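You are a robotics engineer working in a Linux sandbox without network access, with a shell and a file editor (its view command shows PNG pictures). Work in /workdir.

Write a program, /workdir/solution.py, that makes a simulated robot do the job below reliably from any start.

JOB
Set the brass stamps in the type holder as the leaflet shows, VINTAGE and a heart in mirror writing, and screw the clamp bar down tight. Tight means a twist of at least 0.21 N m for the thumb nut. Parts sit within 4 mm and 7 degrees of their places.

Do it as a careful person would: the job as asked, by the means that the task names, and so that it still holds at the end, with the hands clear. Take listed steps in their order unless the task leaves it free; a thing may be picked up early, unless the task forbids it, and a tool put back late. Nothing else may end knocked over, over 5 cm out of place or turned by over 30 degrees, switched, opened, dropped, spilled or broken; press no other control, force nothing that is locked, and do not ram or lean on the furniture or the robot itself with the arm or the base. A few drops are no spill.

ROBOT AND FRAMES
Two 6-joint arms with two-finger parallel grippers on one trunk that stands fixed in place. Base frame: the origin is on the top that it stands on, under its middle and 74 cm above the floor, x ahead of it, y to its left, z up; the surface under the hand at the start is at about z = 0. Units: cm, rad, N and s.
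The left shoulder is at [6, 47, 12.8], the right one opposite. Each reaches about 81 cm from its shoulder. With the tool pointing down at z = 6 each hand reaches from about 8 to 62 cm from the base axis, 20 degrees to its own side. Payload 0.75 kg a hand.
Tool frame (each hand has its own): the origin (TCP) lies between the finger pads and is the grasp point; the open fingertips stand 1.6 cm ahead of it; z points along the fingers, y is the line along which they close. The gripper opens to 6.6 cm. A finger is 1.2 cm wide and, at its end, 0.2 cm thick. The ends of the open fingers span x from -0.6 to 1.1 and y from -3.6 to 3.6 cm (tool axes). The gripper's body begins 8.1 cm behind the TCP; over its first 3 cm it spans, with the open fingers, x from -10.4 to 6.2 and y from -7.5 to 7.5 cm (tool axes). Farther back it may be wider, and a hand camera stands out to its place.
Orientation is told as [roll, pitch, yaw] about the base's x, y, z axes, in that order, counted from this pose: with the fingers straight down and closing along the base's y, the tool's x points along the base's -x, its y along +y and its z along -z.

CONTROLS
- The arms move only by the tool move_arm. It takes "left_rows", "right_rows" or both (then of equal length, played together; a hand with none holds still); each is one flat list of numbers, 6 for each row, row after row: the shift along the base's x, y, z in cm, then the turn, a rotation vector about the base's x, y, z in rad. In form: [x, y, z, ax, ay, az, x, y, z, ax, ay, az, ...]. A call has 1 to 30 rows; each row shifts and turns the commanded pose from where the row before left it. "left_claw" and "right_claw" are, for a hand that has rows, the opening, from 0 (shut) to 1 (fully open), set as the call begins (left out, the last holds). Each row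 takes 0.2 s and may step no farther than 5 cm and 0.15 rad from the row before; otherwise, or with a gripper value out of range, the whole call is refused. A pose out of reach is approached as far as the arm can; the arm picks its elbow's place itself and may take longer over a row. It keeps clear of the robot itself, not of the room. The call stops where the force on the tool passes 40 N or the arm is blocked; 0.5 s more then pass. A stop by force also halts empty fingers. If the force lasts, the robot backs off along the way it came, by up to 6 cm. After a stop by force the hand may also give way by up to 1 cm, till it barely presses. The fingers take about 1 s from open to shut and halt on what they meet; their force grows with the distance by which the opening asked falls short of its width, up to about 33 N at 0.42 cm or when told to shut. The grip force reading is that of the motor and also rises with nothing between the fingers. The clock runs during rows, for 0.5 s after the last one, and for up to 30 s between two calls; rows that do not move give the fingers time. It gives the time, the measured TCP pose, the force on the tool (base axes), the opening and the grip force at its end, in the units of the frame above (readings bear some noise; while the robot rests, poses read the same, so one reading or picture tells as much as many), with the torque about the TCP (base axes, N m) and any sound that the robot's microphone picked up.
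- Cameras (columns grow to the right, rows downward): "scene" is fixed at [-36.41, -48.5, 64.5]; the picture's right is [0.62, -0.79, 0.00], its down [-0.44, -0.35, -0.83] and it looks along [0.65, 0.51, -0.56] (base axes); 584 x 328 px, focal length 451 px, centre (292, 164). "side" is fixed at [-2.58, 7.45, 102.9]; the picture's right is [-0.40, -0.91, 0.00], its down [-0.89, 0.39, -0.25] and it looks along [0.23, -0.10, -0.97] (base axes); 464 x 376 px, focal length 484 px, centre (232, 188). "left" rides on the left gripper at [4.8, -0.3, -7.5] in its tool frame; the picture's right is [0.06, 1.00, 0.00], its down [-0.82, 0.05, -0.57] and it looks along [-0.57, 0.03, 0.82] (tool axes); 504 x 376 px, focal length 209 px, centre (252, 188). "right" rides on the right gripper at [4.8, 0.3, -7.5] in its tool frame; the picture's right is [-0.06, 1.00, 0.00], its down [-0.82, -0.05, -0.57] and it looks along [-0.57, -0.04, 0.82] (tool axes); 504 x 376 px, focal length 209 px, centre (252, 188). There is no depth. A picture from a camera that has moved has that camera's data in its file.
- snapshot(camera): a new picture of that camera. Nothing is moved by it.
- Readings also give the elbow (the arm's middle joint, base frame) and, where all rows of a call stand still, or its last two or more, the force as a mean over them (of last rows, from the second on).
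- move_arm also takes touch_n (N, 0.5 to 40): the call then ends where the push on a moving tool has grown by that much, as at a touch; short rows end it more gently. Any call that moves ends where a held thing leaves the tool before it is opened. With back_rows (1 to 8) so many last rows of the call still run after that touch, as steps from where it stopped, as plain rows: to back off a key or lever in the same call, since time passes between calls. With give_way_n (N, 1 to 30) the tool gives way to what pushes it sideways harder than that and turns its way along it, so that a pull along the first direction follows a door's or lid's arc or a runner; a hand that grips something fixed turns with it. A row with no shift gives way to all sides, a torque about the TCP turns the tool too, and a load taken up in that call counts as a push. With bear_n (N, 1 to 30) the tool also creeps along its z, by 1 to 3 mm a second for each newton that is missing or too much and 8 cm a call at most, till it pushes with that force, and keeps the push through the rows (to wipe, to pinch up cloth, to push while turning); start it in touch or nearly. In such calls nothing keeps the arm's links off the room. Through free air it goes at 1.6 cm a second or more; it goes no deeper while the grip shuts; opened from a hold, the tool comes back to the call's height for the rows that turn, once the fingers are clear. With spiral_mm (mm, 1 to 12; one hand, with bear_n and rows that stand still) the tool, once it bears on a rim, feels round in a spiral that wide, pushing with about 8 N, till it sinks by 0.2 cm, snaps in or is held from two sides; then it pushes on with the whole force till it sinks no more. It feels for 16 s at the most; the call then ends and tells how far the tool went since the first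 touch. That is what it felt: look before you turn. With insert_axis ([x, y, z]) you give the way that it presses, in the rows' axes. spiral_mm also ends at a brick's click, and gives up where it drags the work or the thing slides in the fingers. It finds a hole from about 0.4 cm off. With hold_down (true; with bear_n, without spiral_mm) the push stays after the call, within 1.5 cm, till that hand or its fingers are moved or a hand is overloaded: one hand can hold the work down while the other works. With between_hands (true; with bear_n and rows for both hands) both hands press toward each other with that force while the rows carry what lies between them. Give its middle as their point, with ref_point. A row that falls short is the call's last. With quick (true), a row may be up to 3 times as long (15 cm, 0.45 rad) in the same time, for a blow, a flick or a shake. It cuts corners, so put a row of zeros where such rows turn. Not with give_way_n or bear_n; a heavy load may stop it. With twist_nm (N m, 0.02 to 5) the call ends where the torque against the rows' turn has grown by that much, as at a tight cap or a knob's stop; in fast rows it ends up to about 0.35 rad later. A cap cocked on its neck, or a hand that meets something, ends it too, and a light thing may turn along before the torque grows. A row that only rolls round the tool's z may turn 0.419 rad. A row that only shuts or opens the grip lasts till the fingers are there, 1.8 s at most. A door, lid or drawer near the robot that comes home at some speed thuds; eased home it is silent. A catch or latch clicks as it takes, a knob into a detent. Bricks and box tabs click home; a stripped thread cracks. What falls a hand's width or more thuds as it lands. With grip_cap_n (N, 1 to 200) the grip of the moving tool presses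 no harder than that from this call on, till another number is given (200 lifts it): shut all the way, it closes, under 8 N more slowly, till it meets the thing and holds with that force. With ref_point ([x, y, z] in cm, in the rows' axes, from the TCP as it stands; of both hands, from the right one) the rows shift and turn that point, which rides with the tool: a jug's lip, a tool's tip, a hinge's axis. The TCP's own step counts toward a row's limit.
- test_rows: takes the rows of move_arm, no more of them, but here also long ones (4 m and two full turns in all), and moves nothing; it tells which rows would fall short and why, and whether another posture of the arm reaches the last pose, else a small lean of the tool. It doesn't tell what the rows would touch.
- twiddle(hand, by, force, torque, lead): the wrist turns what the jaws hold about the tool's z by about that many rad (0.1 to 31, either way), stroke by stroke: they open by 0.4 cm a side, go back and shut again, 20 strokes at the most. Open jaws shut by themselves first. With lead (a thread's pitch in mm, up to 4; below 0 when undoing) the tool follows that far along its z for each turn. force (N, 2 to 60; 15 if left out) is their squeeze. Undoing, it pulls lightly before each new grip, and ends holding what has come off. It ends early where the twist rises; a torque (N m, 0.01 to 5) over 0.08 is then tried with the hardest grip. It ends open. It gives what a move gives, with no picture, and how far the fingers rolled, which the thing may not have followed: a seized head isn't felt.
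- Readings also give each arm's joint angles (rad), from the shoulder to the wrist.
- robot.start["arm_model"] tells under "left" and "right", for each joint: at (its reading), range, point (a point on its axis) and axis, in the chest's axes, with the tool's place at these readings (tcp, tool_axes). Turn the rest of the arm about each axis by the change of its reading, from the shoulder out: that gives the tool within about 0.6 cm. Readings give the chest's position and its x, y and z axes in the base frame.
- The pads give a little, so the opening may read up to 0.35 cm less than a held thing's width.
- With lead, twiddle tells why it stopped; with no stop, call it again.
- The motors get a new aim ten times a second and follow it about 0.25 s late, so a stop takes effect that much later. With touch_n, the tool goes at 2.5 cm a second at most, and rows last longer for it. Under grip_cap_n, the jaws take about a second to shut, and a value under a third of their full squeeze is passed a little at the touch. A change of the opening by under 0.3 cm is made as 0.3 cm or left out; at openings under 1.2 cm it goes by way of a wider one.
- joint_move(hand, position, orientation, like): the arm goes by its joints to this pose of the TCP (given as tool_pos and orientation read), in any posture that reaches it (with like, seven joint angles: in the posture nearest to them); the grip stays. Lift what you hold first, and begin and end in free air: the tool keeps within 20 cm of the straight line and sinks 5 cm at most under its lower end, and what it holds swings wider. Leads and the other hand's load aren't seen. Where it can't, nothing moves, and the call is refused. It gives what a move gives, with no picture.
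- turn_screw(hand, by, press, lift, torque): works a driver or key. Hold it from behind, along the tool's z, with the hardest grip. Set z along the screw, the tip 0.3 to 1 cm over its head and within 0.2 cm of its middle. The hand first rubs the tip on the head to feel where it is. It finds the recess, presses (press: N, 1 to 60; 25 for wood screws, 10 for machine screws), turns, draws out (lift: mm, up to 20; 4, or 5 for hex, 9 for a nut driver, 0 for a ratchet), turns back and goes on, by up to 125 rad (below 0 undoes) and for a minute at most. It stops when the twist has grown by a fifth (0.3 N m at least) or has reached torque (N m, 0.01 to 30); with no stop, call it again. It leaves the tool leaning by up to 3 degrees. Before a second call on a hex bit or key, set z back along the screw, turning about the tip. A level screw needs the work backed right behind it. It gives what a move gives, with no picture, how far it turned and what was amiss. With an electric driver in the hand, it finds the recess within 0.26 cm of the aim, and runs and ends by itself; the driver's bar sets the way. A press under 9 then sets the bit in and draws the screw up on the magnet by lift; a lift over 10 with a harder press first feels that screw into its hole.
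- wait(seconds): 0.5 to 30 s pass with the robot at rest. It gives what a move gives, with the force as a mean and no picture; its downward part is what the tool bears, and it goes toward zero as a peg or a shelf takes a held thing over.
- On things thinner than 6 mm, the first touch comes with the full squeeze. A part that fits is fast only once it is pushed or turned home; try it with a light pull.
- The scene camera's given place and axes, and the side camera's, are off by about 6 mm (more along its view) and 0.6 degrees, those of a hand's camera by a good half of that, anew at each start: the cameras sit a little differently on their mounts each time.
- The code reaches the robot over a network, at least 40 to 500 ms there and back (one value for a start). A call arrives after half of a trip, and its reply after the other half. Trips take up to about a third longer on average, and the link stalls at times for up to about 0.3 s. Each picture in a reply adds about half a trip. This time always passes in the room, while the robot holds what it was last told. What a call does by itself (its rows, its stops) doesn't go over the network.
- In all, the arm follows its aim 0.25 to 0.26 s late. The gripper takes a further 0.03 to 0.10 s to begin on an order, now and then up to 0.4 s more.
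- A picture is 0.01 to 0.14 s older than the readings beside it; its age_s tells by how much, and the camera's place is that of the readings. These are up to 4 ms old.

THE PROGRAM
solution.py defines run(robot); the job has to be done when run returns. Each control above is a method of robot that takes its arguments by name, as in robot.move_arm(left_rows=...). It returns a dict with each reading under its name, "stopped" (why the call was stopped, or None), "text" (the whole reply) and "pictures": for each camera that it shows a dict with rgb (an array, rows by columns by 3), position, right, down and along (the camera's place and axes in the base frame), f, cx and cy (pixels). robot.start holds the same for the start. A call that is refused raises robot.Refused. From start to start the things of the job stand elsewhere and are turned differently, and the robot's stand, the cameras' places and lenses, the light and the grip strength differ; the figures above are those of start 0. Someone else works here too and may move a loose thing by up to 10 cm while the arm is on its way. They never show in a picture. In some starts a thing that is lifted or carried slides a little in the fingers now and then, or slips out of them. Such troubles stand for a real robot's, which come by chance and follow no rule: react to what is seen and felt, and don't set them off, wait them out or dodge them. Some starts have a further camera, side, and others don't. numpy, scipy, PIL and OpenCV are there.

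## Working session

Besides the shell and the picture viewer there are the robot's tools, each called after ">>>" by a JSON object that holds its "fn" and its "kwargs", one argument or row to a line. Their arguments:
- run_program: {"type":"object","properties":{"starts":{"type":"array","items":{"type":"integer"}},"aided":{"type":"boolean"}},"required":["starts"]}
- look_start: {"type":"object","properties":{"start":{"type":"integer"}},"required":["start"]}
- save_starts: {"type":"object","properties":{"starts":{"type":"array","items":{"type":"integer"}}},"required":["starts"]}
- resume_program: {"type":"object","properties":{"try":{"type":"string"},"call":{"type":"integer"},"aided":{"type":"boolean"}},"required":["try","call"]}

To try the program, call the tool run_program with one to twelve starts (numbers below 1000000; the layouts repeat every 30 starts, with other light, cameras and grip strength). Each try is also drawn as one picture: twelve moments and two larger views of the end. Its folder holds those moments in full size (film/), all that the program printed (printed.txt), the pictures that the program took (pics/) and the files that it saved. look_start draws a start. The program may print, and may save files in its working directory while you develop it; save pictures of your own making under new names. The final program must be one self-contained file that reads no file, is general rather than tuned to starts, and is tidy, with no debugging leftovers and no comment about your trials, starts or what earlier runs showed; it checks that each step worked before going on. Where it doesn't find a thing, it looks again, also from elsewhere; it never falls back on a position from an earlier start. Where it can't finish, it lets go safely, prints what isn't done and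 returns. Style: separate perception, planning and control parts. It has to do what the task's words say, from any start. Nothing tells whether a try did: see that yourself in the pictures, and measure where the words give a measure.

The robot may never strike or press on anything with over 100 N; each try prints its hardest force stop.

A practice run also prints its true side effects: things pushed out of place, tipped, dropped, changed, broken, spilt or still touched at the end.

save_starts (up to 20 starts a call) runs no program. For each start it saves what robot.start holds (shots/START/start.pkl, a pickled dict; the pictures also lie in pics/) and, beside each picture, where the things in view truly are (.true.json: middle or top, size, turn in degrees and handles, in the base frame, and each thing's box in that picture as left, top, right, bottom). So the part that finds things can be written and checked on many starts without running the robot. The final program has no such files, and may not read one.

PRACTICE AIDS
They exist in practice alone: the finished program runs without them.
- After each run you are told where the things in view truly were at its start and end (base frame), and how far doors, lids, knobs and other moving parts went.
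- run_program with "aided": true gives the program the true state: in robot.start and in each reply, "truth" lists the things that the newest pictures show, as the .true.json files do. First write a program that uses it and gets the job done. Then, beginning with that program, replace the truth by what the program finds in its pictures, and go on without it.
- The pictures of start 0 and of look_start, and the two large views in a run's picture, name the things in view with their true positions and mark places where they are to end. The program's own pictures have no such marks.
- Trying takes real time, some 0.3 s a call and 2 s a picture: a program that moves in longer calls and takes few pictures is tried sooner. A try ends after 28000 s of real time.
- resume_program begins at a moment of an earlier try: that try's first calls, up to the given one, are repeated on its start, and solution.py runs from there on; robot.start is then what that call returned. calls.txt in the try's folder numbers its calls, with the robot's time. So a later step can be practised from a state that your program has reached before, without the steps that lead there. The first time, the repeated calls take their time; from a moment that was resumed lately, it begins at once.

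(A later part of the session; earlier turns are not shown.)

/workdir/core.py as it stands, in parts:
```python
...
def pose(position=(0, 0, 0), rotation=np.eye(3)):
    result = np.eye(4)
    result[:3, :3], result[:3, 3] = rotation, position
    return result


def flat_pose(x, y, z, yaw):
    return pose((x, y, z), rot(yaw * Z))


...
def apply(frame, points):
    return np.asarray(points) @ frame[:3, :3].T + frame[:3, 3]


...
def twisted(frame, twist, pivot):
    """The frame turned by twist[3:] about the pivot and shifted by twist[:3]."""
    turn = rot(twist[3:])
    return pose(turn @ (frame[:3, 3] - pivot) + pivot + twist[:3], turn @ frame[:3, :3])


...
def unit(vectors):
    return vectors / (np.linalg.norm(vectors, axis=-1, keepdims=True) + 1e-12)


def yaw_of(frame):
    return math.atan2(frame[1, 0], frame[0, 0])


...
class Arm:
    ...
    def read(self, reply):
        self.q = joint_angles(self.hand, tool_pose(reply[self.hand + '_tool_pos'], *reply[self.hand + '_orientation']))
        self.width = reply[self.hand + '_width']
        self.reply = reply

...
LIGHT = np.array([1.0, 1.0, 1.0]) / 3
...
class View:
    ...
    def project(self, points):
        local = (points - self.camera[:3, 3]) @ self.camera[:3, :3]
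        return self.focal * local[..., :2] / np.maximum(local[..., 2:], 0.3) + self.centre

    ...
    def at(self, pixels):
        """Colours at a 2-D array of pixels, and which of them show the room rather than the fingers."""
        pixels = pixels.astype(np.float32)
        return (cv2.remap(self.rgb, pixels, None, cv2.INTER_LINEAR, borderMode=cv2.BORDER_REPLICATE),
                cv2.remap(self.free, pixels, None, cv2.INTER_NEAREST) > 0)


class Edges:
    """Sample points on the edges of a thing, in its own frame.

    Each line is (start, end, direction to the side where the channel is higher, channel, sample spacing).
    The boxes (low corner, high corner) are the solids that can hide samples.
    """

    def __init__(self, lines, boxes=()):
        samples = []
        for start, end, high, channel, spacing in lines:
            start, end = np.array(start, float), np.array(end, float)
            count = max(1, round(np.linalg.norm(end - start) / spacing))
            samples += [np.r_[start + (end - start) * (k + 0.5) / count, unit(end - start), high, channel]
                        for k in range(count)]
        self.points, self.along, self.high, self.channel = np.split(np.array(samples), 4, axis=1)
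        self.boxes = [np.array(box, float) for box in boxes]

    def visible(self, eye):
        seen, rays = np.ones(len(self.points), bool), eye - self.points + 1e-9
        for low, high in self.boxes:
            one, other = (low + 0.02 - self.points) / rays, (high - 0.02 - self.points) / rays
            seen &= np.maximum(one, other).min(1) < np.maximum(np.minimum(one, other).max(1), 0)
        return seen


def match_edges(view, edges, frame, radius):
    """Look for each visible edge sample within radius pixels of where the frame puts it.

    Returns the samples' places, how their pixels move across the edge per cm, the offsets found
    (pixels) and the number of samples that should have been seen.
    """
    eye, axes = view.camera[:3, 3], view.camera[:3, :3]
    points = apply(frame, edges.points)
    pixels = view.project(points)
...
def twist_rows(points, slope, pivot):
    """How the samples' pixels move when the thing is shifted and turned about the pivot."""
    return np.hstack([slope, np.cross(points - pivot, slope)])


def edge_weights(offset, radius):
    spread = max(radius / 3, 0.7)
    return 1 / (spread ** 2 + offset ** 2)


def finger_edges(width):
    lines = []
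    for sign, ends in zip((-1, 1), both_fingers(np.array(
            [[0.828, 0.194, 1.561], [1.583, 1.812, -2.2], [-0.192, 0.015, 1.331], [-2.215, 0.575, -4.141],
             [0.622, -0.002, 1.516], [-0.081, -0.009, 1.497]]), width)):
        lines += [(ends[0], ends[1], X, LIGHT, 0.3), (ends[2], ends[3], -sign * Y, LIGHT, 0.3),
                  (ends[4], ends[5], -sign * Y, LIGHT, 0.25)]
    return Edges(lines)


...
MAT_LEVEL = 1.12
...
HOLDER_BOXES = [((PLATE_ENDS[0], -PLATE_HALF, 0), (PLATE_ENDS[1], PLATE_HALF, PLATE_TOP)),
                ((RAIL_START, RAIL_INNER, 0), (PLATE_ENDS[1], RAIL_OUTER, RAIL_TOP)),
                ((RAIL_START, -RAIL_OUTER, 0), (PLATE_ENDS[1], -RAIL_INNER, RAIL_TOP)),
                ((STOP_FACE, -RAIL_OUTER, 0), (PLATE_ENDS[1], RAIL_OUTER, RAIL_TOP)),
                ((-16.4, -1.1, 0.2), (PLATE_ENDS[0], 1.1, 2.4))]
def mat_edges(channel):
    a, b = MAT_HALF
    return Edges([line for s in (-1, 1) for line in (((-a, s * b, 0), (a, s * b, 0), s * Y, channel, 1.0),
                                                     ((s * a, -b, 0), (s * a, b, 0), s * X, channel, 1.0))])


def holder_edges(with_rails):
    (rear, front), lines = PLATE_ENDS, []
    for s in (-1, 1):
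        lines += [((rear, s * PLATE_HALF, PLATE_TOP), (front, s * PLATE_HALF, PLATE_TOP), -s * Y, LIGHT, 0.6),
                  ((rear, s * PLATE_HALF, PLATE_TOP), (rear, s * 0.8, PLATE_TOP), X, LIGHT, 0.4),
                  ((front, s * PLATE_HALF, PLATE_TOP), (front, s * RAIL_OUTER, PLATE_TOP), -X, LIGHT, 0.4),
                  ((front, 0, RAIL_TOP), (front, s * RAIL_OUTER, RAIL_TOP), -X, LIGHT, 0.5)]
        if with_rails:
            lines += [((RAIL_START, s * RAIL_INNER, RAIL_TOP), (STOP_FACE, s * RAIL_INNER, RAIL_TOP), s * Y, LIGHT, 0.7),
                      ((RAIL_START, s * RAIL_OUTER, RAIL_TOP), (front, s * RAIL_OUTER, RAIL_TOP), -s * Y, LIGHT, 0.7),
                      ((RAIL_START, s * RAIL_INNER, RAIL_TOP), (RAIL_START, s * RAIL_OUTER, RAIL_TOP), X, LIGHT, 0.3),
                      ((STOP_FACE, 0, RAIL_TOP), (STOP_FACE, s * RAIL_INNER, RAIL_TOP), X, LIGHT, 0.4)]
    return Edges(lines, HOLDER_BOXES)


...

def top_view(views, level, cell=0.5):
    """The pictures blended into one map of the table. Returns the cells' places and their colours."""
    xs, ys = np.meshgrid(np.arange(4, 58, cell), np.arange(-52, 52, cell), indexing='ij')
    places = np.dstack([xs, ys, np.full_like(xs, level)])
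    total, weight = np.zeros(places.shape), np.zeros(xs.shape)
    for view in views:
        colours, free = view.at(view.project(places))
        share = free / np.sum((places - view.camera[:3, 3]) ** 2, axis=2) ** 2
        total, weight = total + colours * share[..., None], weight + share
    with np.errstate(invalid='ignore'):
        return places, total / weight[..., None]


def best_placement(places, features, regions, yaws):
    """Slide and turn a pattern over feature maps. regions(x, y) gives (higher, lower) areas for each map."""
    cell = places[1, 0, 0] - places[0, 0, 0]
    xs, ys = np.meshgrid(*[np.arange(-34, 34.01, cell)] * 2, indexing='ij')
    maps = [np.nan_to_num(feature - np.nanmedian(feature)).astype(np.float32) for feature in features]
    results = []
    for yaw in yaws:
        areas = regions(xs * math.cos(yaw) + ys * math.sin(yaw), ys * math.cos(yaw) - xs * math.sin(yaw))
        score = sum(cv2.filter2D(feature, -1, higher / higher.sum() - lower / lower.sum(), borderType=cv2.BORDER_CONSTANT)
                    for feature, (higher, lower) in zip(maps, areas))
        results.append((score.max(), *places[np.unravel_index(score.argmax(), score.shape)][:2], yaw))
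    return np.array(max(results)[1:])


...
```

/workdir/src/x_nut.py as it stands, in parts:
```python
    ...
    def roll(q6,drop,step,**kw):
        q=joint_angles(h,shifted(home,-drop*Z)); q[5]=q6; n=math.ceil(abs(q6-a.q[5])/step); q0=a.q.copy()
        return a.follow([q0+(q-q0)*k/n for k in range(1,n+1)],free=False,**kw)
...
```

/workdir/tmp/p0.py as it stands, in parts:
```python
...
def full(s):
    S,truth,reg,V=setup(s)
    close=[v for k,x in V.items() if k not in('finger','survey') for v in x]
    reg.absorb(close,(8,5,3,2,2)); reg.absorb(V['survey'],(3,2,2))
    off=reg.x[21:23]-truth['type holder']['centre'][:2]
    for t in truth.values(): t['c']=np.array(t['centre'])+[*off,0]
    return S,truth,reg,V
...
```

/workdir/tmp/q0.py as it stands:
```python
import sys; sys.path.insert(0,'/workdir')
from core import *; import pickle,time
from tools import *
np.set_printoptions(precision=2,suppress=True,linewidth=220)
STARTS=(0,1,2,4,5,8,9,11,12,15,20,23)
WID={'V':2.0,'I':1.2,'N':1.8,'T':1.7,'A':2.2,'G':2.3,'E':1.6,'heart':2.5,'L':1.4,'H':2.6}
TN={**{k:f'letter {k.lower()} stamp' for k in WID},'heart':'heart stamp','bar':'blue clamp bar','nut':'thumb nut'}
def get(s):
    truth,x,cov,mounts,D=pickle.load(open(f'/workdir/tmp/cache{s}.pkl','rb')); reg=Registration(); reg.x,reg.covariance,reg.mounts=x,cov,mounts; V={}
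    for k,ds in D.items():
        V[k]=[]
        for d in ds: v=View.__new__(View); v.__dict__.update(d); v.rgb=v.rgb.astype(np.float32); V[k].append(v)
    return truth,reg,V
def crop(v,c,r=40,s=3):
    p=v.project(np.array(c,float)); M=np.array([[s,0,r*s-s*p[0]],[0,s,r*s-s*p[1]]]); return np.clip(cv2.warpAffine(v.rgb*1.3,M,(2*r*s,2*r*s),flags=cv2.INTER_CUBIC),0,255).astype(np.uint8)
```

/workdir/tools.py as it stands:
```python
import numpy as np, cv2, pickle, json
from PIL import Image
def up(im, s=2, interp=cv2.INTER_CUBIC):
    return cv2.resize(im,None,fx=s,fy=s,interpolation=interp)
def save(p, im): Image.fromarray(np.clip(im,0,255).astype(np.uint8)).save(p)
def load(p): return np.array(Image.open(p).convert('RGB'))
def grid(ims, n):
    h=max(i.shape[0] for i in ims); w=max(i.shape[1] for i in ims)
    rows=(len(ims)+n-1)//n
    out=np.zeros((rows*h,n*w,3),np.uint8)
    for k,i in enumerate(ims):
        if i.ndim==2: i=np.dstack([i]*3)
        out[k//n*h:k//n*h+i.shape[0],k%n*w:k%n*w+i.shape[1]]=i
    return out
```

```bash
cd /workdir && python - <<'EOF'
import re
s=open('src/c_vision.py').read()
old=s[s.index('class Edges:'):s.index('def match_edges')]
new='''def line(start, end, high, channel, spacing, facing=Z, hidden=0 * Z):
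    """Samples on an edge; the colour channel is higher on the side that `high` points to.

    The edge shows when the face with the normal `facing` does, and that with the normal `hidden` does not.
    """
    start, end = np.array(start, float), np.array(end, float)
    count = max(1, round(np.linalg.norm(end - start) / spacing))
    return [np.r_[start + (end - start) * (k + 0.5) / count, unit(end - start), high, channel, facing, hidden]
            for k in range(count)]


class Edges:
    """Sample points on the edges of a thing, in its own frame. Boxes (low, high corner) can hide them."""

    def __init__(self, lines, boxes=()):
        self.points, self.along, self.high, self.channel, self.facing, self.hidden = np.split(np.vstack(lines), 6, axis=1)
        self.boxes = [np.array(box, float) for box in boxes]

    def visible(self, eye):
        rays = eye - self.points + 1e-9
        towards = unit(rays)
        seen = ((towards * self.facing).sum(1) > 0.05) & ((towards * self.hidden).sum(1) <= 0.05)
        for low, high in self.boxes:
            one, other = (low + 0.02 - self.points) / rays, (high - 0.02 - self.points) / rays
            seen &= np.maximum(one, other).min(1) < np.maximum(np.minimum(one, other).max(1), 0)
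        return seen


'''
s=s.replace(old,new)
s=s.replace('''        lines += [(ends[0], ends[1], X, LIGHT, 0.3), (ends[2], ends[3], -sign * Y, LIGHT, 0.3),
                  (ends[4], ends[5], -sign * Y, LIGHT, 0.25)]
    return Edges(lines)''','''        lines += [line(ends[0], ends[1], X, LIGHT, 0.3, -Z), line(ends[2], ends[3], -sign * Y, LIGHT, 0.3, -Z),
                  line(ends[4], ends[5], -sign * Y, LIGHT, 0.25, -Z)]
    return Edges(lines)''')
s=s.replace('''    return Edges([line for s in (-1, 1) for line in (((-a, s * b, 0), (a, s * b, 0), s * Y, channel, 1.0),
                                                     ((s * a, -b, 0), (s * a, b, 0), s * X, channel, 1.0))])''',
'''    return Edges([line((-a, s * b, 0), (a, s * b, 0), s * Y, channel, 1.0) for s in (-1, 1)]
                 + [line((s * a, -b, 0), (s * a, b, 0), s * X, channel, 1.0) for s in (-1, 1)])''')
s=s.replace("    return Edges(lines, HOLDER_BOXES)","    return Edges([line(*entry) for entry in lines], HOLDER_BOXES)")
old=s[s.index('def top_view'):s.index('def best_placement')]
new='''def grid_of(xs, ys, level):
    xs, ys = np.meshgrid(xs, ys, indexing='ij')
    return np.dstack([xs, ys, np.full_like(xs, level)])


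def blend(views, places, feature=lambda colours: colours, falloff=4):
    """What the pictures show at a 2-D array of places, the nearer pictures counting more; nan where unseen."""
    total, weight = 0, 0
    for view in views:
        colours, free = view.at(view.project(places))
        share = (free / np.linalg.norm(places - view.camera[:3, 3], axis=2) ** falloff)[..., None]
        total, weight = total + feature(colours) * share, weight + share
    with np.errstate(invalid='ignore'):
        return total / weight


def top_view(views, level):
    """The pictures blended into one map of the table. Returns the cells' places and their colours."""
    places = grid_of(np.arange(4, 58, 0.5), np.arange(-52, 52, 0.5), level)
    return places, blend(views, places)


'''
s=s.replace(old,new)
open('src/c_vision.py','w').write(s)
EOF
cat > src/d_parts.py <<'EOF'
# ----------------------------------------------------------------------------------------------
# Perception: the loose parts
# ----------------------------------------------------------------------------------------------

# A part's frame lies in its middle. A stamp's letter faces +z, its top toward +y; the bar's nose is at +x.
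STAMP_WIDTHS = {'V': 2.0, 'I': 1.2, 'N': 1.8, 'T': 1.7, 'A': 2.2, 'G': 2.3, 'E': 1.6, 'heart': 2.5, 'L': 1.4, 'H': 2.6}
HALF = {name: np.array([width / 2, 1.1, 1.15]) for name, width in STAMP_WIDTHS.items()}
HALF.update(bar=np.array([3.55, 1.1, 0.5]), nut=np.array([1.5, 1.5, 0.6]))
LETTER_LEVEL, RELIEF, BAR_HOLE = 1.05, 0.2, -1.5
BRASS, BLUE = np.array([0.25, 0.0, -0.475]), np.array([-0.325, 0.0, 0.25])
GLYPH_CELL, LETTER_CELL = 0.02, 0.08
# Half the width of each mirrored letter, and the middle lines of its strokes.
STROKES = {
    'V': (0.88, [[(-0.8, 1), (0, -0.68), (0.8, 1)]]),
    'I': (0.51, [[(-1, 0.68), (1, 0.68)], [(-1, -0.68), (1, -0.68)], [(0, -1), (0, 1)]]),
    'N': (0.84, [[(-0.67, 1), (-0.67, -1)], [(0.67, 1), (0.67, -1)], [(-0.75, -0.75), (0.75, 0.75)]]),
    'T': (0.76, [[(-1, 0.68), (1, 0.68)], [(0, -1), (0, 0.68)]]),
    'A': (1.0, [[(-0.88, -1), (0, 0.68), (0.88, -1)], [(-0.5, -0.31), (0.5, -0.31)]]),
    'G': (1.07, [[(0.91 * math.cos(t), 0.68 * math.sin(t)) for t in np.linspace(2.35, -3.04, 24)],
                 [(-1, -0.07), (-0.12, -0.07)]]),
    'E': (0.69, [[(-1, 0.68), (1, 0.68)], [(-1, -0.68), (1, -0.68)], [(0.53, -1), (0.53, 1)], [(-0.4, 0), (0.5, 0)]]),
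    'L': (0.62, [[(-1, -0.68), (1, -0.68)], [(0.45, -1), (0.45, 1)]]),
    'H': (1.25, [[(-1.08, 1), (-1.08, -1)], [(1.08, 1), (1.08, -1)], [(-1, 0), (1, 0)]])}


def centred_steps(half, cell):
    return np.arange(-round(half / cell), round(half / cell) + 1) * cell


def draw_glyph(name):
    """The raised shape on a stamp's face as an image, indexed by x and y."""
    places = grid_of(centred_steps(1.6, GLYPH_CELL), centred_steps(1.6, GLYPH_CELL), 0.0)
    image = np.zeros(places.shape[:2], np.uint8)

    def pixels(points):
        return ((np.array(points)[:, ::-1] + 1.6) / GLYPH_CELL).round().astype(np.int32)

    if name == 'heart':
        t = np.linspace(0, 2 * math.pi, 80)
        heights = 0.15 + 0.78 * np.cos(t) - 0.3 * np.cos(2 * t) - 0.12 * np.cos(3 * t) - 0.06 * np.cos(4 * t)
        return cv2.fillPoly(image, [pixels(np.c_[0.97 * np.sin(t) ** 3, heights])], 1)
    half_width, strokes = STROKES[name]
    cv2.polylines(image, [pixels(stroke) for stroke in strokes], False, 1, 15)
    return image * (np.abs(places[..., :2]) < (half_width, 0.84)).all(2)


def glyph_lines(glyph):
    lines = []
    for contour in cv2.findContours(glyph, cv2.RETR_LIST, cv2.CHAIN_APPROX_NONE)[0]:
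        corners = cv2.approxPolyDP(contour, 1.2, True)[:, 0, ::-1] * GLYPH_CELL - 1.6
        corners = np.c_[corners, np.full(len(corners), LETTER_LEVEL)]
        lines += [line(start, end, np.cross(end - start, Z), LIGHT, 0.15)
                  for start, end in zip(corners, np.roll(corners, 1, axis=0)) if np.linalg.norm(end - start) > 0.12]
    return lines


def prism_lines(corners, low, high, channel, dark_top=False):
    """The outline of a prism over corners that run anticlockwise. A dark top counts as background."""
    corners, lines = np.c_[corners, np.zeros(len(corners))], []
    for before, start, end in zip(np.roll(corners, 1, axis=0), corners, np.roll(corners, -1, axis=0)):
        side, last = unit(np.cross(end - start, Z)), unit(np.cross(start - before, Z))
        lines += [line(start + low * Z, start + high * Z, -start, channel, 0.25, *faces)
                  for faces in ((side, last), (last, side))]
        for level, end_face in ((low, -Z), (high, Z)):
            ends, dark = (start + level * Z, end + level * Z), dark_top and level == high
            lines.append(line(*ends, -end_face, channel, 0.25, side, end_face * (not dark)))
            if not dark:
                lines.append(line(*ends, -side, channel, 0.25, end_face, side))
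    return lines


def ring(radius, count=24):
    angles = np.arange(count) * 2 * math.pi / count
    return radius * np.c_[np.cos(angles), np.sin(angles)]


def hole_lines(centre, radius, channel):
    rim = np.c_[ring(radius, 16), np.zeros(16)]
    return [line(centre + start, centre + end, start + end, channel, 1) for start, end in zip(rim, np.roll(rim, 1, axis=0))]


def rectangle(half):
    return half[:2] * np.array([(1, 1), (-1, 1), (-1, -1), (1, -1)])


def letter_template(name):
    """Places on a stamp's face, and how much of the raised shape a camera sees at each."""
    places = grid_of(*[centred_steps(half - 0.02, LETTER_CELL) for half in HALF[name][:2]], LETTER_LEVEL)
    index = ((places[..., :2] + 1.6) / GLYPH_CELL).round().astype(int)
    return places, cv2.GaussianBlur(draw_glyph(name).astype(np.float32), (0, 0), 4)[index[..., 0], index[..., 1]]


TEMPLATES = {name: letter_template(name) for name in STAMP_WIDTHS}
LETTER_EDGES = {name: Edges(glyph_lines(draw_glyph(name))) for name in STAMP_WIDTHS}
OUTLINES = {name: Edges(prism_lines(rectangle(HALF[name]), -1.12, 1.15 - RELIEF, BRASS)) for name in STAMP_WIDTHS}
OUTLINES['bar'] = Edges(prism_lines(rectangle(HALF['bar']), -0.5, 0.5, BLUE) + hole_lines(np.array([BAR_HOLE, 0, 0.5]), 0.47, BLUE))
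OUTLINES['nut'] = Edges(prism_lines(ring(1.5), -0.6, 0.6, BRASS) + hole_lines(0.6 * Z, 0.43, LIGHT))


def views_of(views, point, most=6):
    """The nearest pictures that show the point."""
    showing = [view for view in views if (point - view.camera[:3, 3]) @ view.camera[:3, 2] > 3
               and view.at(view.project(point + [[[0.6, 0, 0], [-0.6, 0, 0], [0, 0.6, 0], [0, -0.6, 0]]]))[1].sum() >= 3]
    return sorted(showing, key=lambda view: np.linalg.norm(point - view.camera[:3, 3]))[:most]


def fit_edges(edges, start, views, reaches, spread):
    """Move a thing from the pose `start` until its edges lie on those in the pictures.

    Edges are sought within each of the reaches (cm) in turn; spread tells how far each coordinate of the
    pose may be off. Returns the pose and the share of its edges that the pictures bear out.
    """
    prior, twist, frame = np.diag(np.asarray(spread, float) ** -2), np.zeros(6), start
    for reach in reaches:
        matrix, vector, close, expected = prior.copy(), -prior @ twist, 0.0, 0
        for view in views:
            radius = max(2.0, reach * view.focal / np.linalg.norm(frame[:3, 3] - view.camera[:3, 3]))
            points, slope, offset, count = match_edges(view, edges, frame, radius)
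            rows = twist_rows(points, slope, frame[:3, 3])
            weighted = rows.T * edge_weights(offset, radius)
            matrix, vector = matrix + weighted @ rows, vector + weighted @ offset
            close, expected = close + np.exp(-offset ** 2 / 2).sum(), expected + count
        twist = twist + np.linalg.solve(matrix, vector)
        frame = twisted(start, twist, start[:3, 3])
    return frame, close / max(expected, 12)


def letter_match(name, frame, views):
    """Correlation of the pictures with the letter that a stamp in this pose would show."""
    places, template = TEMPLATES[name]
    light = blend(views, apply(frame, places)) @ LIGHT
    seen = ~np.isnan(light)
    return np.corrcoef(light[seen], template[seen])[0, 1] if seen.mean() > 0.4 else 0.0


ON_FLAT = (1.0, 1.0, 0.01, 0.001, 0.001, 0.3)
ANY_POSE = (1.0, 1.0, 0.6, 0.3, 0.3, 0.3)


def fit_letter(name, start, views, spread=ON_FLAT):
    frame = fit_edges(LETTER_EDGES[name], start, views, (0.3, 0.3, 0.2, 0.1, 0.1), spread)[0]
    return frame, letter_match(name, frame, views)


def spot_letters(names, views, centre, radius, level):
    """The best place of each letter among stamps that stand on the level: a list of (score, name, pose)."""
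    steps = centred_steps(radius, LETTER_CELL)
    light = blend(views, grid_of(centre[0] + steps, centre[1] + steps, level + 1.15 + LETTER_LEVEL)) @ LIGHT
    light = np.nan_to_num(light, nan=70).astype(np.float32)
    middle, best = (len(steps) - 1) / 2, {name: (-1.0, name, None) for name in names}
    for degrees in range(0, 360, 10):
        turned = cv2.warpAffine(light, cv2.getRotationMatrix2D((middle, middle), -degrees, 1), light.shape,
                                borderMode=cv2.BORDER_REFLECT)
        for name in names:
            template = TEMPLATES[name][1]
            scores = cv2.matchTemplate(turned, template, cv2.TM_CCOEFF_NORMED)
            if scores.max() > best[name][0]:
                cell = np.unravel_index(scores.argmax(), scores.shape) + (np.array(template.shape) - 1) / 2
                frame = flat_pose(*centre[:2], level + 1.15, math.radians(degrees))
                best[name] = (scores.max(), name, frame @ pose((*(cell - middle) * LETTER_CELL, 0)))
    return list(best.values())
EOF
cat > build.sh <<'EOF'
cat src/a_base.py src/b_control.py src/c_vision.py src/d_parts.py src/e_plan.py > core.py
EOF
sh build.sh; cat > tmp/q3.py <<'EOF'
import sys; sys.path.insert(0,'/workdir/tmp')
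from q0 import *
E=LETTER_EDGES['T']; i=np.argmax(E.points[:,1]); print(E.points[i],E.high[i]); 
E=LETTER_EDGES['A']; g=draw_glyph('A'); p=((E.points+.08*unit(E.high))[:,:2]+1.6)/.02; print(g[p[:,0].round().astype(int),p[:,1].round().astype(int)].mean())
for s in STARTS:
    truth,reg,V=get(s); t0=time.time(); out=[]
    for n in WID:
        t=truth[TN[n]]; vs=views_of(V['survey'],t['c']); level=MAT_LEVEL if t['c'][2]>2 else 0
        c=sorted(spot_letters(list(WID),vs,t['c']+[.3,-.2,0],2.6,level),key=lambda e:-e[0])
        f=sorted([(*fit_letter(m,F,vs)[::-1],m) for sc,m,F in c[:3]],key=lambda e:-e[0])
        d=f[0][1][:2,3]-t['c'][:2]; dy=(np.degrees(yaw_of(f[0][1]))-t['yaw']+90)%180-90
        out.append(f"{n}{'*' if t['tilt'] else ''}:{f[0][2]} {c[0][0]:.2f}/{f[0][0]:.2f}/{f[1][0]:.2f} {np.linalg.norm(d)*10:.1f} {dy:.0f}")
    print(s,' | '.join(out),'%.1fs'%(time.time()-t0))
EOF
python tmp/q3.py
```

```text
[-0.67  0.82  1.05] [ 0.   -1.48  0.  ]
1.0
0 V:V 0.95/0.98/0.84 0.5 1 | I:I 0.97/0.98/0.78 0.5 -1 | N:N 0.93/0.94/0.77 0.5 0 | T:T 0.89/0.92/0.80 0.6 -0 | A:A 0.95/0.98/0.88 0.3 -1 | G:G 0.87/0.90/0.69 0.6 -3 | E:E 0.94/0.97/0.71 0.6 -0 | heart:heart 0.99/0.99/0.78 0.4 0 | L:L 0.95/0.98/0.83 0.3 -0 | H:H 0.97/0.98/0.91 0.6 0 0.5s
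1 V:V 0.94/0.96/0.85 1.3 -0 | I:I 0.95/0.97/0.78 0.7 -0 | N:N 0.92/0.93/0.79 0.4 -1 | T:T 0.83/0.82/0.74 1.8 1 | A:V 0.85/0.80/0.80 0.9 -1 | G:G 0.95/0.97/0.67 1.3 -3 | E:E 0.97/0.98/0.74 0.3 0 | heart:heart 0.96/0.97/0.75 0.7 0 | L:L 0.96/0.97/0.83 1.5 0 | H:H 0.96/0.97/0.89 1.1 0 0.5s
2 V:V 0.95/0.97/0.85 1.8 -1 | I:I 0.77/0.80/0.65 3.0 -0 | N:N 0.92/0.93/0.77 1.9 0 | T:T 0.86/0.87/0.81 1.3 -0 | A:A 0.87/0.89/0.81 2.8 0 | G:G 0.94/0.96/0.71 1.1 -1 | E:E 0.94/0.97/0.75 1.8 -0 | heart:heart 0.96/0.96/0.76 2.7 -0 | L:L 0.90/0.92/0.76 1.0 -0 | H:H 0.93/0.94/0.89 2.4 -0 0.5s
4 V:V 0.92/0.94/0.79 2.0 0 | I*:L 0.75/0.75/0.69 16.6 89 | N:N 0.94/0.98/0.83 0.6 -1 | T:T 0.91/0.96/0.90 1.1 -1 | A:A 0.87/0.87/0.86 1.8 -1 | G:G 0.95/0.97/0.66 1.2 -0 | E:E 0.89/0.91/0.70 2.1 -0 | heart:heart 0.97/0.98/0.79 1.0 1 | L:L 0.92/0.93/0.76 1.3 -0 | H:H 0.93/0.95/0.91 2.0 -0 0.5s
5 V:V 0.97/0.97/0.86 1.7 0 | I:I 0.77/0.76/0.72 2.9 1 | N*:L 0.70/0.69/0.58 4.6 0 | T:T 0.95/0.97/0.91 1.5 0 | A:A 0.97/0.98/0.89 1.7 0 | G:G 0.96/0.98/0.66 2.0 -2 | E:E 0.94/0.97/0.75 1.3 0 | heart:heart 0.97/0.97/0.74 2.0 -0 | L:L 0.92/0.93/0.79 2.6 0 | H:H 0.95/0.96/0.89 1.9 1 0.5s
8 V:V 0.90/0.93/0.81 1.6 1 | I:I 0.96/0.97/0.74 1.0 1 | N*:T 0.67/0.64/0.61 5.9 73 | T:T 0.90/0.92/0.88 2.0 0 | A:A 0.77/0.78/0.77 2.8 0 | G:G 0.95/0.97/0.70 1.1 -3 | E:E 0.95/0.96/0.75 1.1 -0 | heart:heart 0.95/0.95/0.77 2.5 1 | L:L 0.91/0.92/0.74 2.4 1 | H:H 0.90/0.92/0.88 1.0 0 0.5s
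9 V:V 0.95/0.96/0.83 3.7 0 | I:I 0.94/0.97/0.77 5.2 0 | N:N 0.97/0.98/0.79 3.9 0 | T:T 0.81/0.83/0.79 4.5 1 | A:A 0.88/0.87/0.83 6.6 1 | G:G 0.86/0.88/0.66 3.6 -2 | E:E 0.97/0.98/0.72 4.4 1 | heart:heart 0.97/0.97/0.76 2.9 1 | L:L 0.92/0.93/0.76 5.1 1 | H:H 0.91/0.93/0.86 3.0 1 0.5s
11 V:V 0.95/0.96/0.86 1.0 1 | I:I 0.96/0.98/0.76 1.2 -0 | N:N 0.90/0.92/0.80 0.6 -0 | T:T 0.83/0.84/0.76 2.0 1 | A*:L 0.68/0.65/0.57 7.7 3 | G:G 0.88/0.90/0.70 1.9 -3 | E:E 0.96/0.98/0.70 0.9 0 | heart:heart 0.98/0.98/0.77 0.5 0 | L:L 0.93/0.95/0.78 1.5 -0 | H:H 0.91/0.93/0.88 0.9 0 0.5s
12 V:V 0.70/0.72/0.69 1.6 -0 | I:I 0.93/0.96/0.74 0.5 0 | N:N 0.95/0.96/0.80 0.4 0 | T:T 0.94/0.96/0.90 0.6 0 | A:A 0.89/0.93/0.83 0.6 0 | G:G 0.91/0.94/0.69 0.7 -2 | E*:L 0.67/0.61/0.51 5.6 -14 | heart:heart 0.90/0.91/0.71 1.2 1 | L:L 0.91/0.91/0.82 1.2 1 | H:H 0.96/0.96/0.90 1.2 0 0.5s
15 V:V 0.89/0.93/0.78 0.9 0 | I:I 0.81/0.85/0.63 1.9 0 | N:N 0.96/0.98/0.81 0.6 -0 | T:T 0.95/0.98/0.90 0.4 1 | A*:T 0.65/0.66/0.63 5.4 17 | G:G 0.97/0.98/0.66 0.1 -1 | E:E 0.95/0.98/0.72 0.2 -1 | heart:heart 0.91/0.91/0.72 1.1 0 | L:L 0.95/0.95/0.78 1.4 1 | H:H 0.96/0.97/0.91 0.7 0 0.5s
20 V:V 0.88/0.91/0.80 1.5 0 | I*:E 0.71/0.33/0.16 21.2 -54 | N:N 0.95/0.97/0.80 1.5 1 | T:T 0.75/0.76/0.69 3.3 -0 | A*:L 0.67/0.63/0.46 10.7 60 | G:G 0.93/0.96/0.68 1.8 -1 | E:E 0.96/0.98/0.69 0.7 0 | heart:heart 0.95/0.96/0.76 2.2 1 | L:L 0.90/0.92/0.78 2.6 1 | H:H 0.92/0.93/0.88 1.3 0 0.5s
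23 V:V 0.90/0.92/0.83 0.4 1 | I:I 0.92/0.94/0.76 0.8 -0 | N:N 0.93/0.95/0.74 0.6 -0 | T:T 0.95/0.97/0.92 0.8 1 | A*:L 0.66/0.62/0.43 7.9 0 | G:G 0.86/0.87/0.67 1.1 -1 | E:E 0.95/0.97/0.77 0.6 -0 | heart:heart 0.96/0.97/0.75 0.5 0 | L:L 0.94/0.97/0.87 0.9 0 | H:H 0.95/0.95/0.91 1.3 0 0.5s
```

```bash
cd /workdir && cat > tmp/q2.py <<'EOF'
import sys; sys.path.insert(0,'/workdir/tmp')
from q0 import *
ims=[]
for s,n in ((12,'V'),(20,'T'),(5,'I'),(8,'A'),(1,'A'),(2,'I'),(9,'T')):
    truth,reg,V=get(s); t=truth[TN[n]]
    sv=views_of(V['survey'],t['c']); vs=V[TN[n]][:1]
    P=grid_of(t['c'][0]+centred_steps(2.4,.025),t['c'][1]+centred_steps(2.4,.025),(1.12 if t['c'][2]>2 else 0)+2.2)
    row=[np.nan_to_num(blend(sv,P)*1.2).clip(0,255).astype(np.uint8)[:192,:192]]+[crop(v,t['c'],32,3) for v in vs+sv]
    print(s,n,t['c'],[round(np.linalg.norm(v.camera[:3,3]-t['c'])) for v in vs+sv])
    ims+=row+[np.zeros((192,192,3),np.uint8)]*(8-len(row))
save('tmp/a.png',grid(ims,8))
EOF
python tmp/q2.py
```

```text
12 V [ 41.22 -15.96   2.3 ] [16, 27, 28, 30, 32, 32, 38]
20 T [ 44.98 -22.63   2.3 ] [16, 32, 33, 35, 35, 38, 43]
5 I [ 40.8  -26.89   2.3 ] [16, 28, 28, 30, 32, 33, 34]
8 A [ 25.6  -38.44   2.3 ] [14, 24, 28, 28, 41, 54, 69]
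1 A [ 16.08 -32.53   2.3 ] [14, 24, 25, 32, 37, 49, 64]
2 I [ 25.8  -34.91   1.2 ] [15, 25, 26, 29, 37, 38, 50]
9 T [38.69  1.02  2.3 ] [15, 26, 28, 30, 31, 31, 32]
```

View /workdir/tmp/a.png

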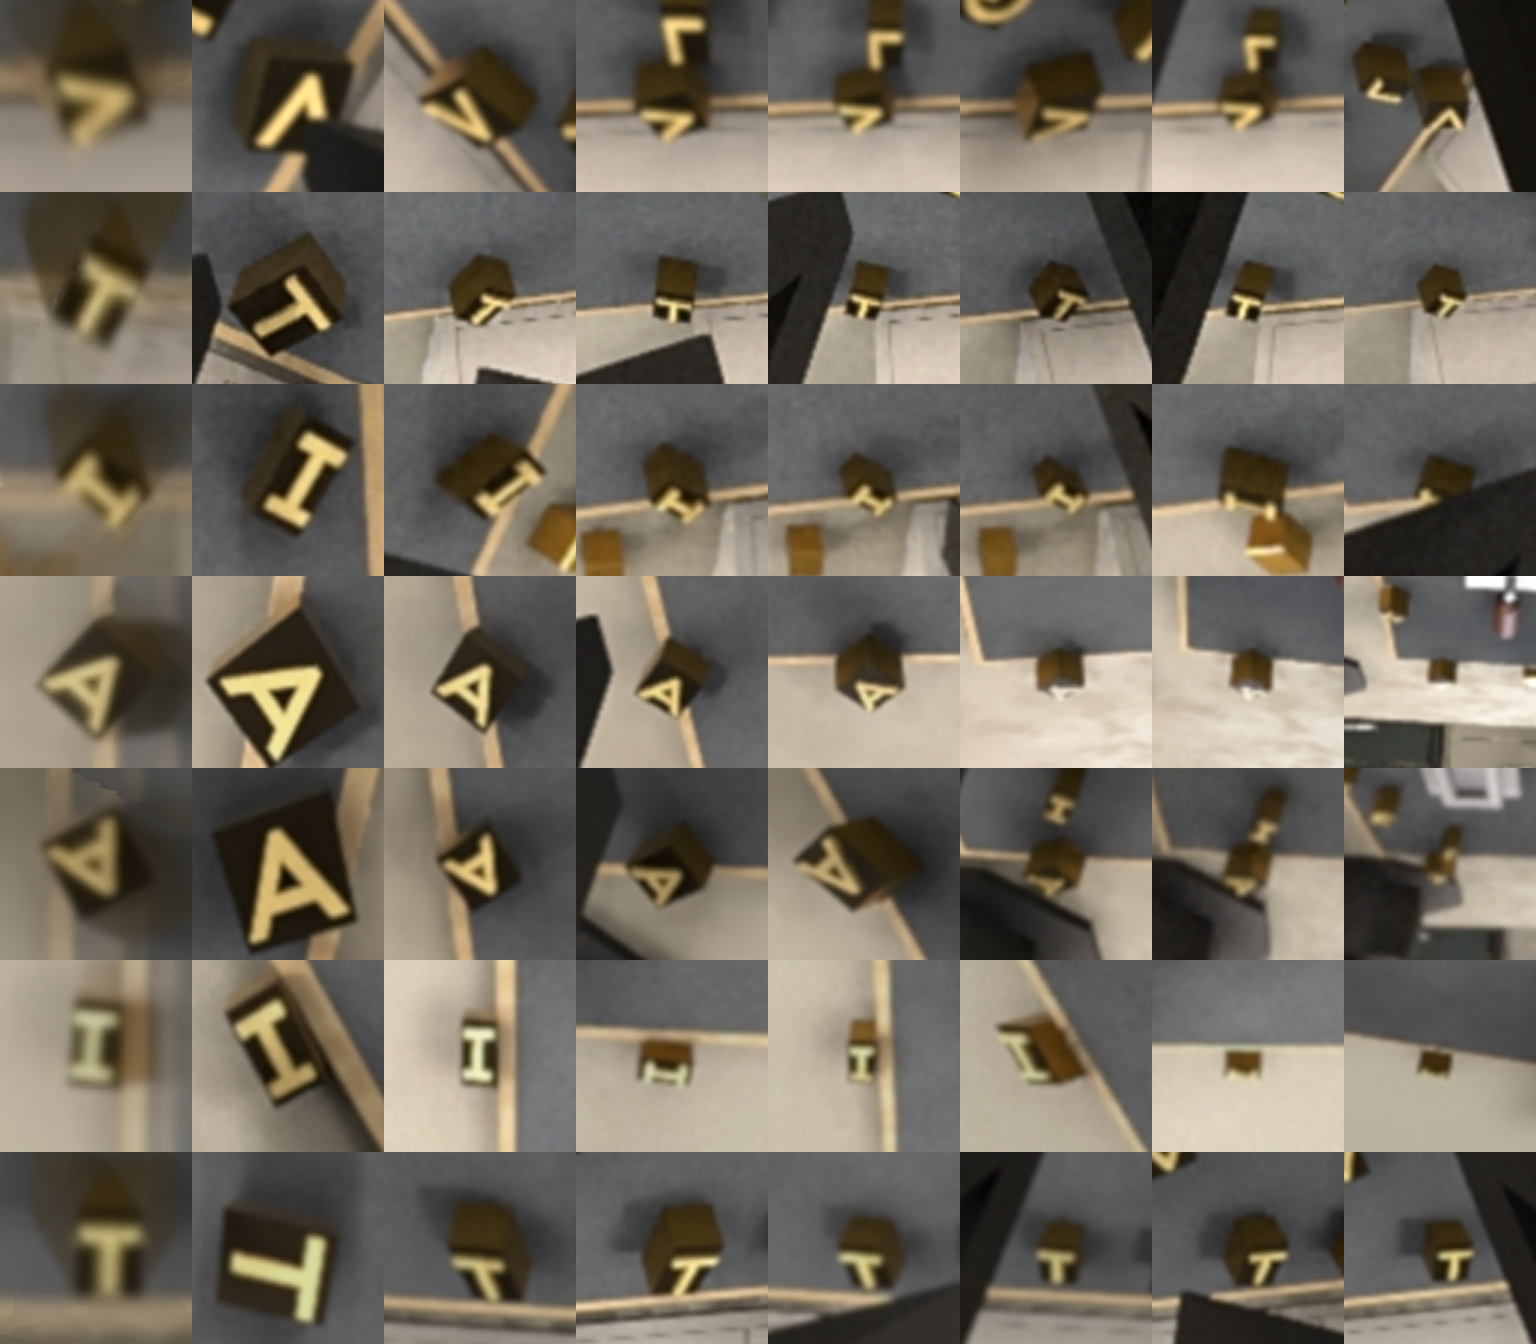

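```bash
cd /workdir && cat > tmp/q3.py <<'EOF'
import sys; sys.path.insert(0,'/workdir/tmp')
from q0 import *
import core
cases=[]
for s in STARTS:
    truth,reg,V=get(s)
    for n in WID:
        t=truth[TN[n]]; level=MAT_LEVEL if t['c'][2]>2 else 0
        if (s,n) in ((2,'G'),(4,'V'),(12,'G')): continue
        for kind,vs in (('far',views_of(V['survey'],t['c'])),('near',views_of(V[TN[n]][:1],t['c']))):
            if not vs: continue
            c=sorted(spot_letters(list(WID),vs,t['c']+[.3,-.2,0],2.6,level),key=lambda e:-e[0])
            f=[(m,fit_letter(m,F,vs)[0]) for sc,m,F in c[:5]]
            res={}
            for m,F in f:
                P,T=TEMPLATES[m]
                for fo in (4,8):
                    col=blend(vs,apply(F,P),falloff=fo)
                    for fn,ch in (('light',LIGHT),('g-.5b',np.array([0,1,-.5])),('g-.8b',np.array([0,1,-.8]))):
                        for mg in (0,1,2):
                            sl=(slice(mg,T.shape[0]-mg),slice(mg,T.shape[1]-mg)); a=(col@ch)[sl]; k=~np.isnan(a)
                            res.setdefault((fo,fn,mg),{})[m]=np.corrcoef(a[k],T[sl][k])[0,1] if k.mean()>.4 else 0
            cases.append((s,n,kind,t['tilt'],res))
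for kind in ('far','near'):
  for key in cases[0][4]:
    C=[c for c in cases if c[2]==kind]
    tr=np.array([c[4][key].get(c[1],0) for c in C if not c[3]]); fa=np.array([max(v for m,v in c[4][key].items() if m!=c[1]) for c in C if not c[3]]); ly=[max(c[4][key].values()) for c in C if c[3]]
    print(kind,key,'true pct',np.percentile(tr,[0,2,10,50]),'false',np.percentile(fa,[50,90,100]),'margin',np.percentile(tr-fa,[0,2,10,50]),'lying',np.round(max(ly),2))
EOF
python tmp/q3.py
```

```text
far (4, 'light', 0) true pct [0.72 0.77 0.87 0.96] false [0.78 0.89 0.92] margin [-0.    0.02  0.05  0.15] lying 0.75
far (4, 'light', 1) true pct [0.78 0.83 0.9  0.97] false [0.81 0.91 0.94] margin [0.03 0.04 0.05 0.14] lying 0.8
far (4, 'light', 2) true pct [0.83 0.87 0.94 0.98] false [0.82 0.93 0.96] margin [0.02 0.02 0.04 0.14] lying 0.86
far (4, 'g-.5b', 0) true pct [0.8  0.85 0.91 0.97] false [0.81 0.91 0.93] margin [0.04 0.04 0.06 0.14] lying 0.74
far (4, 'g-.5b', 1) true pct [0.82 0.87 0.93 0.98] false [0.83 0.92 0.94] margin [0.03 0.04 0.06 0.14] lying 0.85
far (4, 'g-.5b', 2) true pct [0.84 0.88 0.94 0.98] false [0.84 0.93 0.96] margin [0.02 0.03 0.04 0.12] lying 0.91
far (4, 'g-.8b', 0) true pct [0.84 0.87 0.92 0.97] false [0.82 0.91 0.92] margin [-0.02  0.04  0.05  0.15] lying 0.7
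far (4, 'g-.8b', 1) true pct [0.84 0.88 0.93 0.97] false [0.83 0.91 0.94] margin [-0.02  0.04  0.05  0.13] lying 0.73
far (4, 'g-.8b', 2) true pct [0.84 0.88 0.93 0.97] false [0.83 0.92 0.96] margin [-0.02  0.03  0.04  0.12] lying 0.75
far (8, 'light', 0) true pct [0.73 0.77 0.87 0.95] false [0.77 0.89 0.92] margin [-0.01  0.01  0.05  0.16] lying 0.72
far (8, 'light', 1) true pct [0.79 0.83 0.91 0.97] false [0.8  0.92 0.94] margin [0.02 0.03 0.05 0.15] lying 0.8
far (8, 'light', 2) true pct [0.84 0.88 0.94 0.98] false [0.82 0.94 0.96] margin [0.02 0.03 0.04 0.14] lying 0.88
far (8, 'g-.5b', 0) true pct [0.81 0.85 0.92 0.97] false [0.81 0.91 0.93] margin [0.03 0.04 0.06 0.14] lying 0.76
far (8, 'g-.5b', 1) true pct [0.84 0.87 0.94 0.98] false [0.83 0.92 0.94] margin [0.03 0.04 0.05 0.14] lying 0.87
far (8, 'g-.5b', 2) true pct [0.85 0.89 0.95 0.98] false [0.84 0.94 0.96] margin [0.03 0.03 0.04 0.12] lying 0.92
far (8, 'g-.8b', 0) true pct [0.85 0.88 0.93 0.97] false [0.81 0.91 0.92] margin [-0.01  0.04  0.06  0.15] lying 0.76
far (8, 'g-.8b', 1) true pct [0.85 0.88 0.93 0.97] false [0.83 0.92 0.94] margin [-0.    0.04  0.05  0.13] lying 0.79
far (8, 'g-.8b', 2) true pct [0.85 0.88 0.94 0.97] false [0.83 0.92 0.96] margin [-0.    0.03  0.04  0.12] lying 0.81
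near (4, 'light', 0) true pct [0.8  0.86 0.91 0.96] false [0.78 0.9  0.92] margin [-0.02  0.02  0.06  0.18] lying 0.85
near (4, 'light', 1) true pct [0.91 0.93 0.95 0.97] false [0.81 0.92 0.94] margin [0.02 0.04 0.06 0.17] lying 0.86
near (4, 'light', 2) true pct [0.95 0.95 0.97 0.98] false [0.83 0.94 0.96] margin [0.01 0.03 0.04 0.17] lying 0.87
near (4, 'g-.5b', 0) true pct [0.9  0.92 0.94 0.98] false [0.82 0.91 0.93] margin [0.04 0.04 0.07 0.16] lying 0.79
near (4, 'g-.5b', 1) true pct [0.95 0.96 0.97 0.99] false [0.84 0.93 0.94] margin [0.03 0.04 0.06 0.14] lying 0.81
near (4, 'g-.5b', 2) true pct [0.95 0.96 0.97 0.99] false [0.85 0.95 0.96] margin [0.02 0.03 0.04 0.14] lying 0.81
near (4, 'g-.8b', 0) true pct [0.94 0.96 0.97 0.99] false [0.84 0.92 0.94] margin [0.03 0.05 0.07 0.15] lying 0.6
near (4, 'g-.8b', 1) true pct [0.96 0.97 0.98 0.99] false [0.85 0.94 0.95] margin [0.03 0.04 0.06 0.14] lying 0.64
near (4, 'g-.8b', 2) true pct [0.96 0.97 0.98 0.99] false [0.86 0.95 0.96] margin [0.02 0.03 0.04 0.13] lying 0.67
near (8, 'light', 0) true pct [0.8  0.86 0.91 0.96] false [0.78 0.9  0.92] margin [-0.02  0.02  0.06  0.18] lying 0.85
near (8, 'light', 1) true pct [0.91 0.93 0.95 0.97] false [0.81 0.92 0.94] margin [0.02 0.04 0.06 0.17] lying 0.86
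near (8, 'light', 2) true pct [0.95 0.95 0.97 0.98] false [0.83 0.94 0.96] margin [0.01 0.03 0.04 0.17] lying 0.87
near (8, 'g-.5b', 0) true pct [0.9  0.92 0.94 0.98] false [0.82 0.91 0.93] margin [0.04 0.04 0.07 0.16] lying 0.79
near (8, 'g-.5b', 1) true pct [0.95 0.96 0.97 0.99] false [0.84 0.93 0.94] margin [0.03 0.04 0.06 0.14] lying 0.81
near (8, 'g-.5b', 2) true pct [0.95 0.96 0.97 0.99] false [0.85 0.95 0.96] margin [0.02 0.03 0.04 0.14] lying 0.81
near (8, 'g-.8b', 0) true pct [0.94 0.96 0.97 0.99] false [0.84 0.92 0.94] margin [0.03 0.05 0.07 0.15] lying 0.6
near (8, 'g-.8b', 1) true pct [0.96 0.97 0.98 0.99] false [0.85 0.94 0.95] margin [0.03 0.04 0.06 0.14] lying 0.64
near (8, 'g-.8b', 2) true pct [0.96 0.97 0.98 0.99] false [0.86 0.95 0.96] margin [0.02 0.03 0.04 0.13] lying 0.67
```

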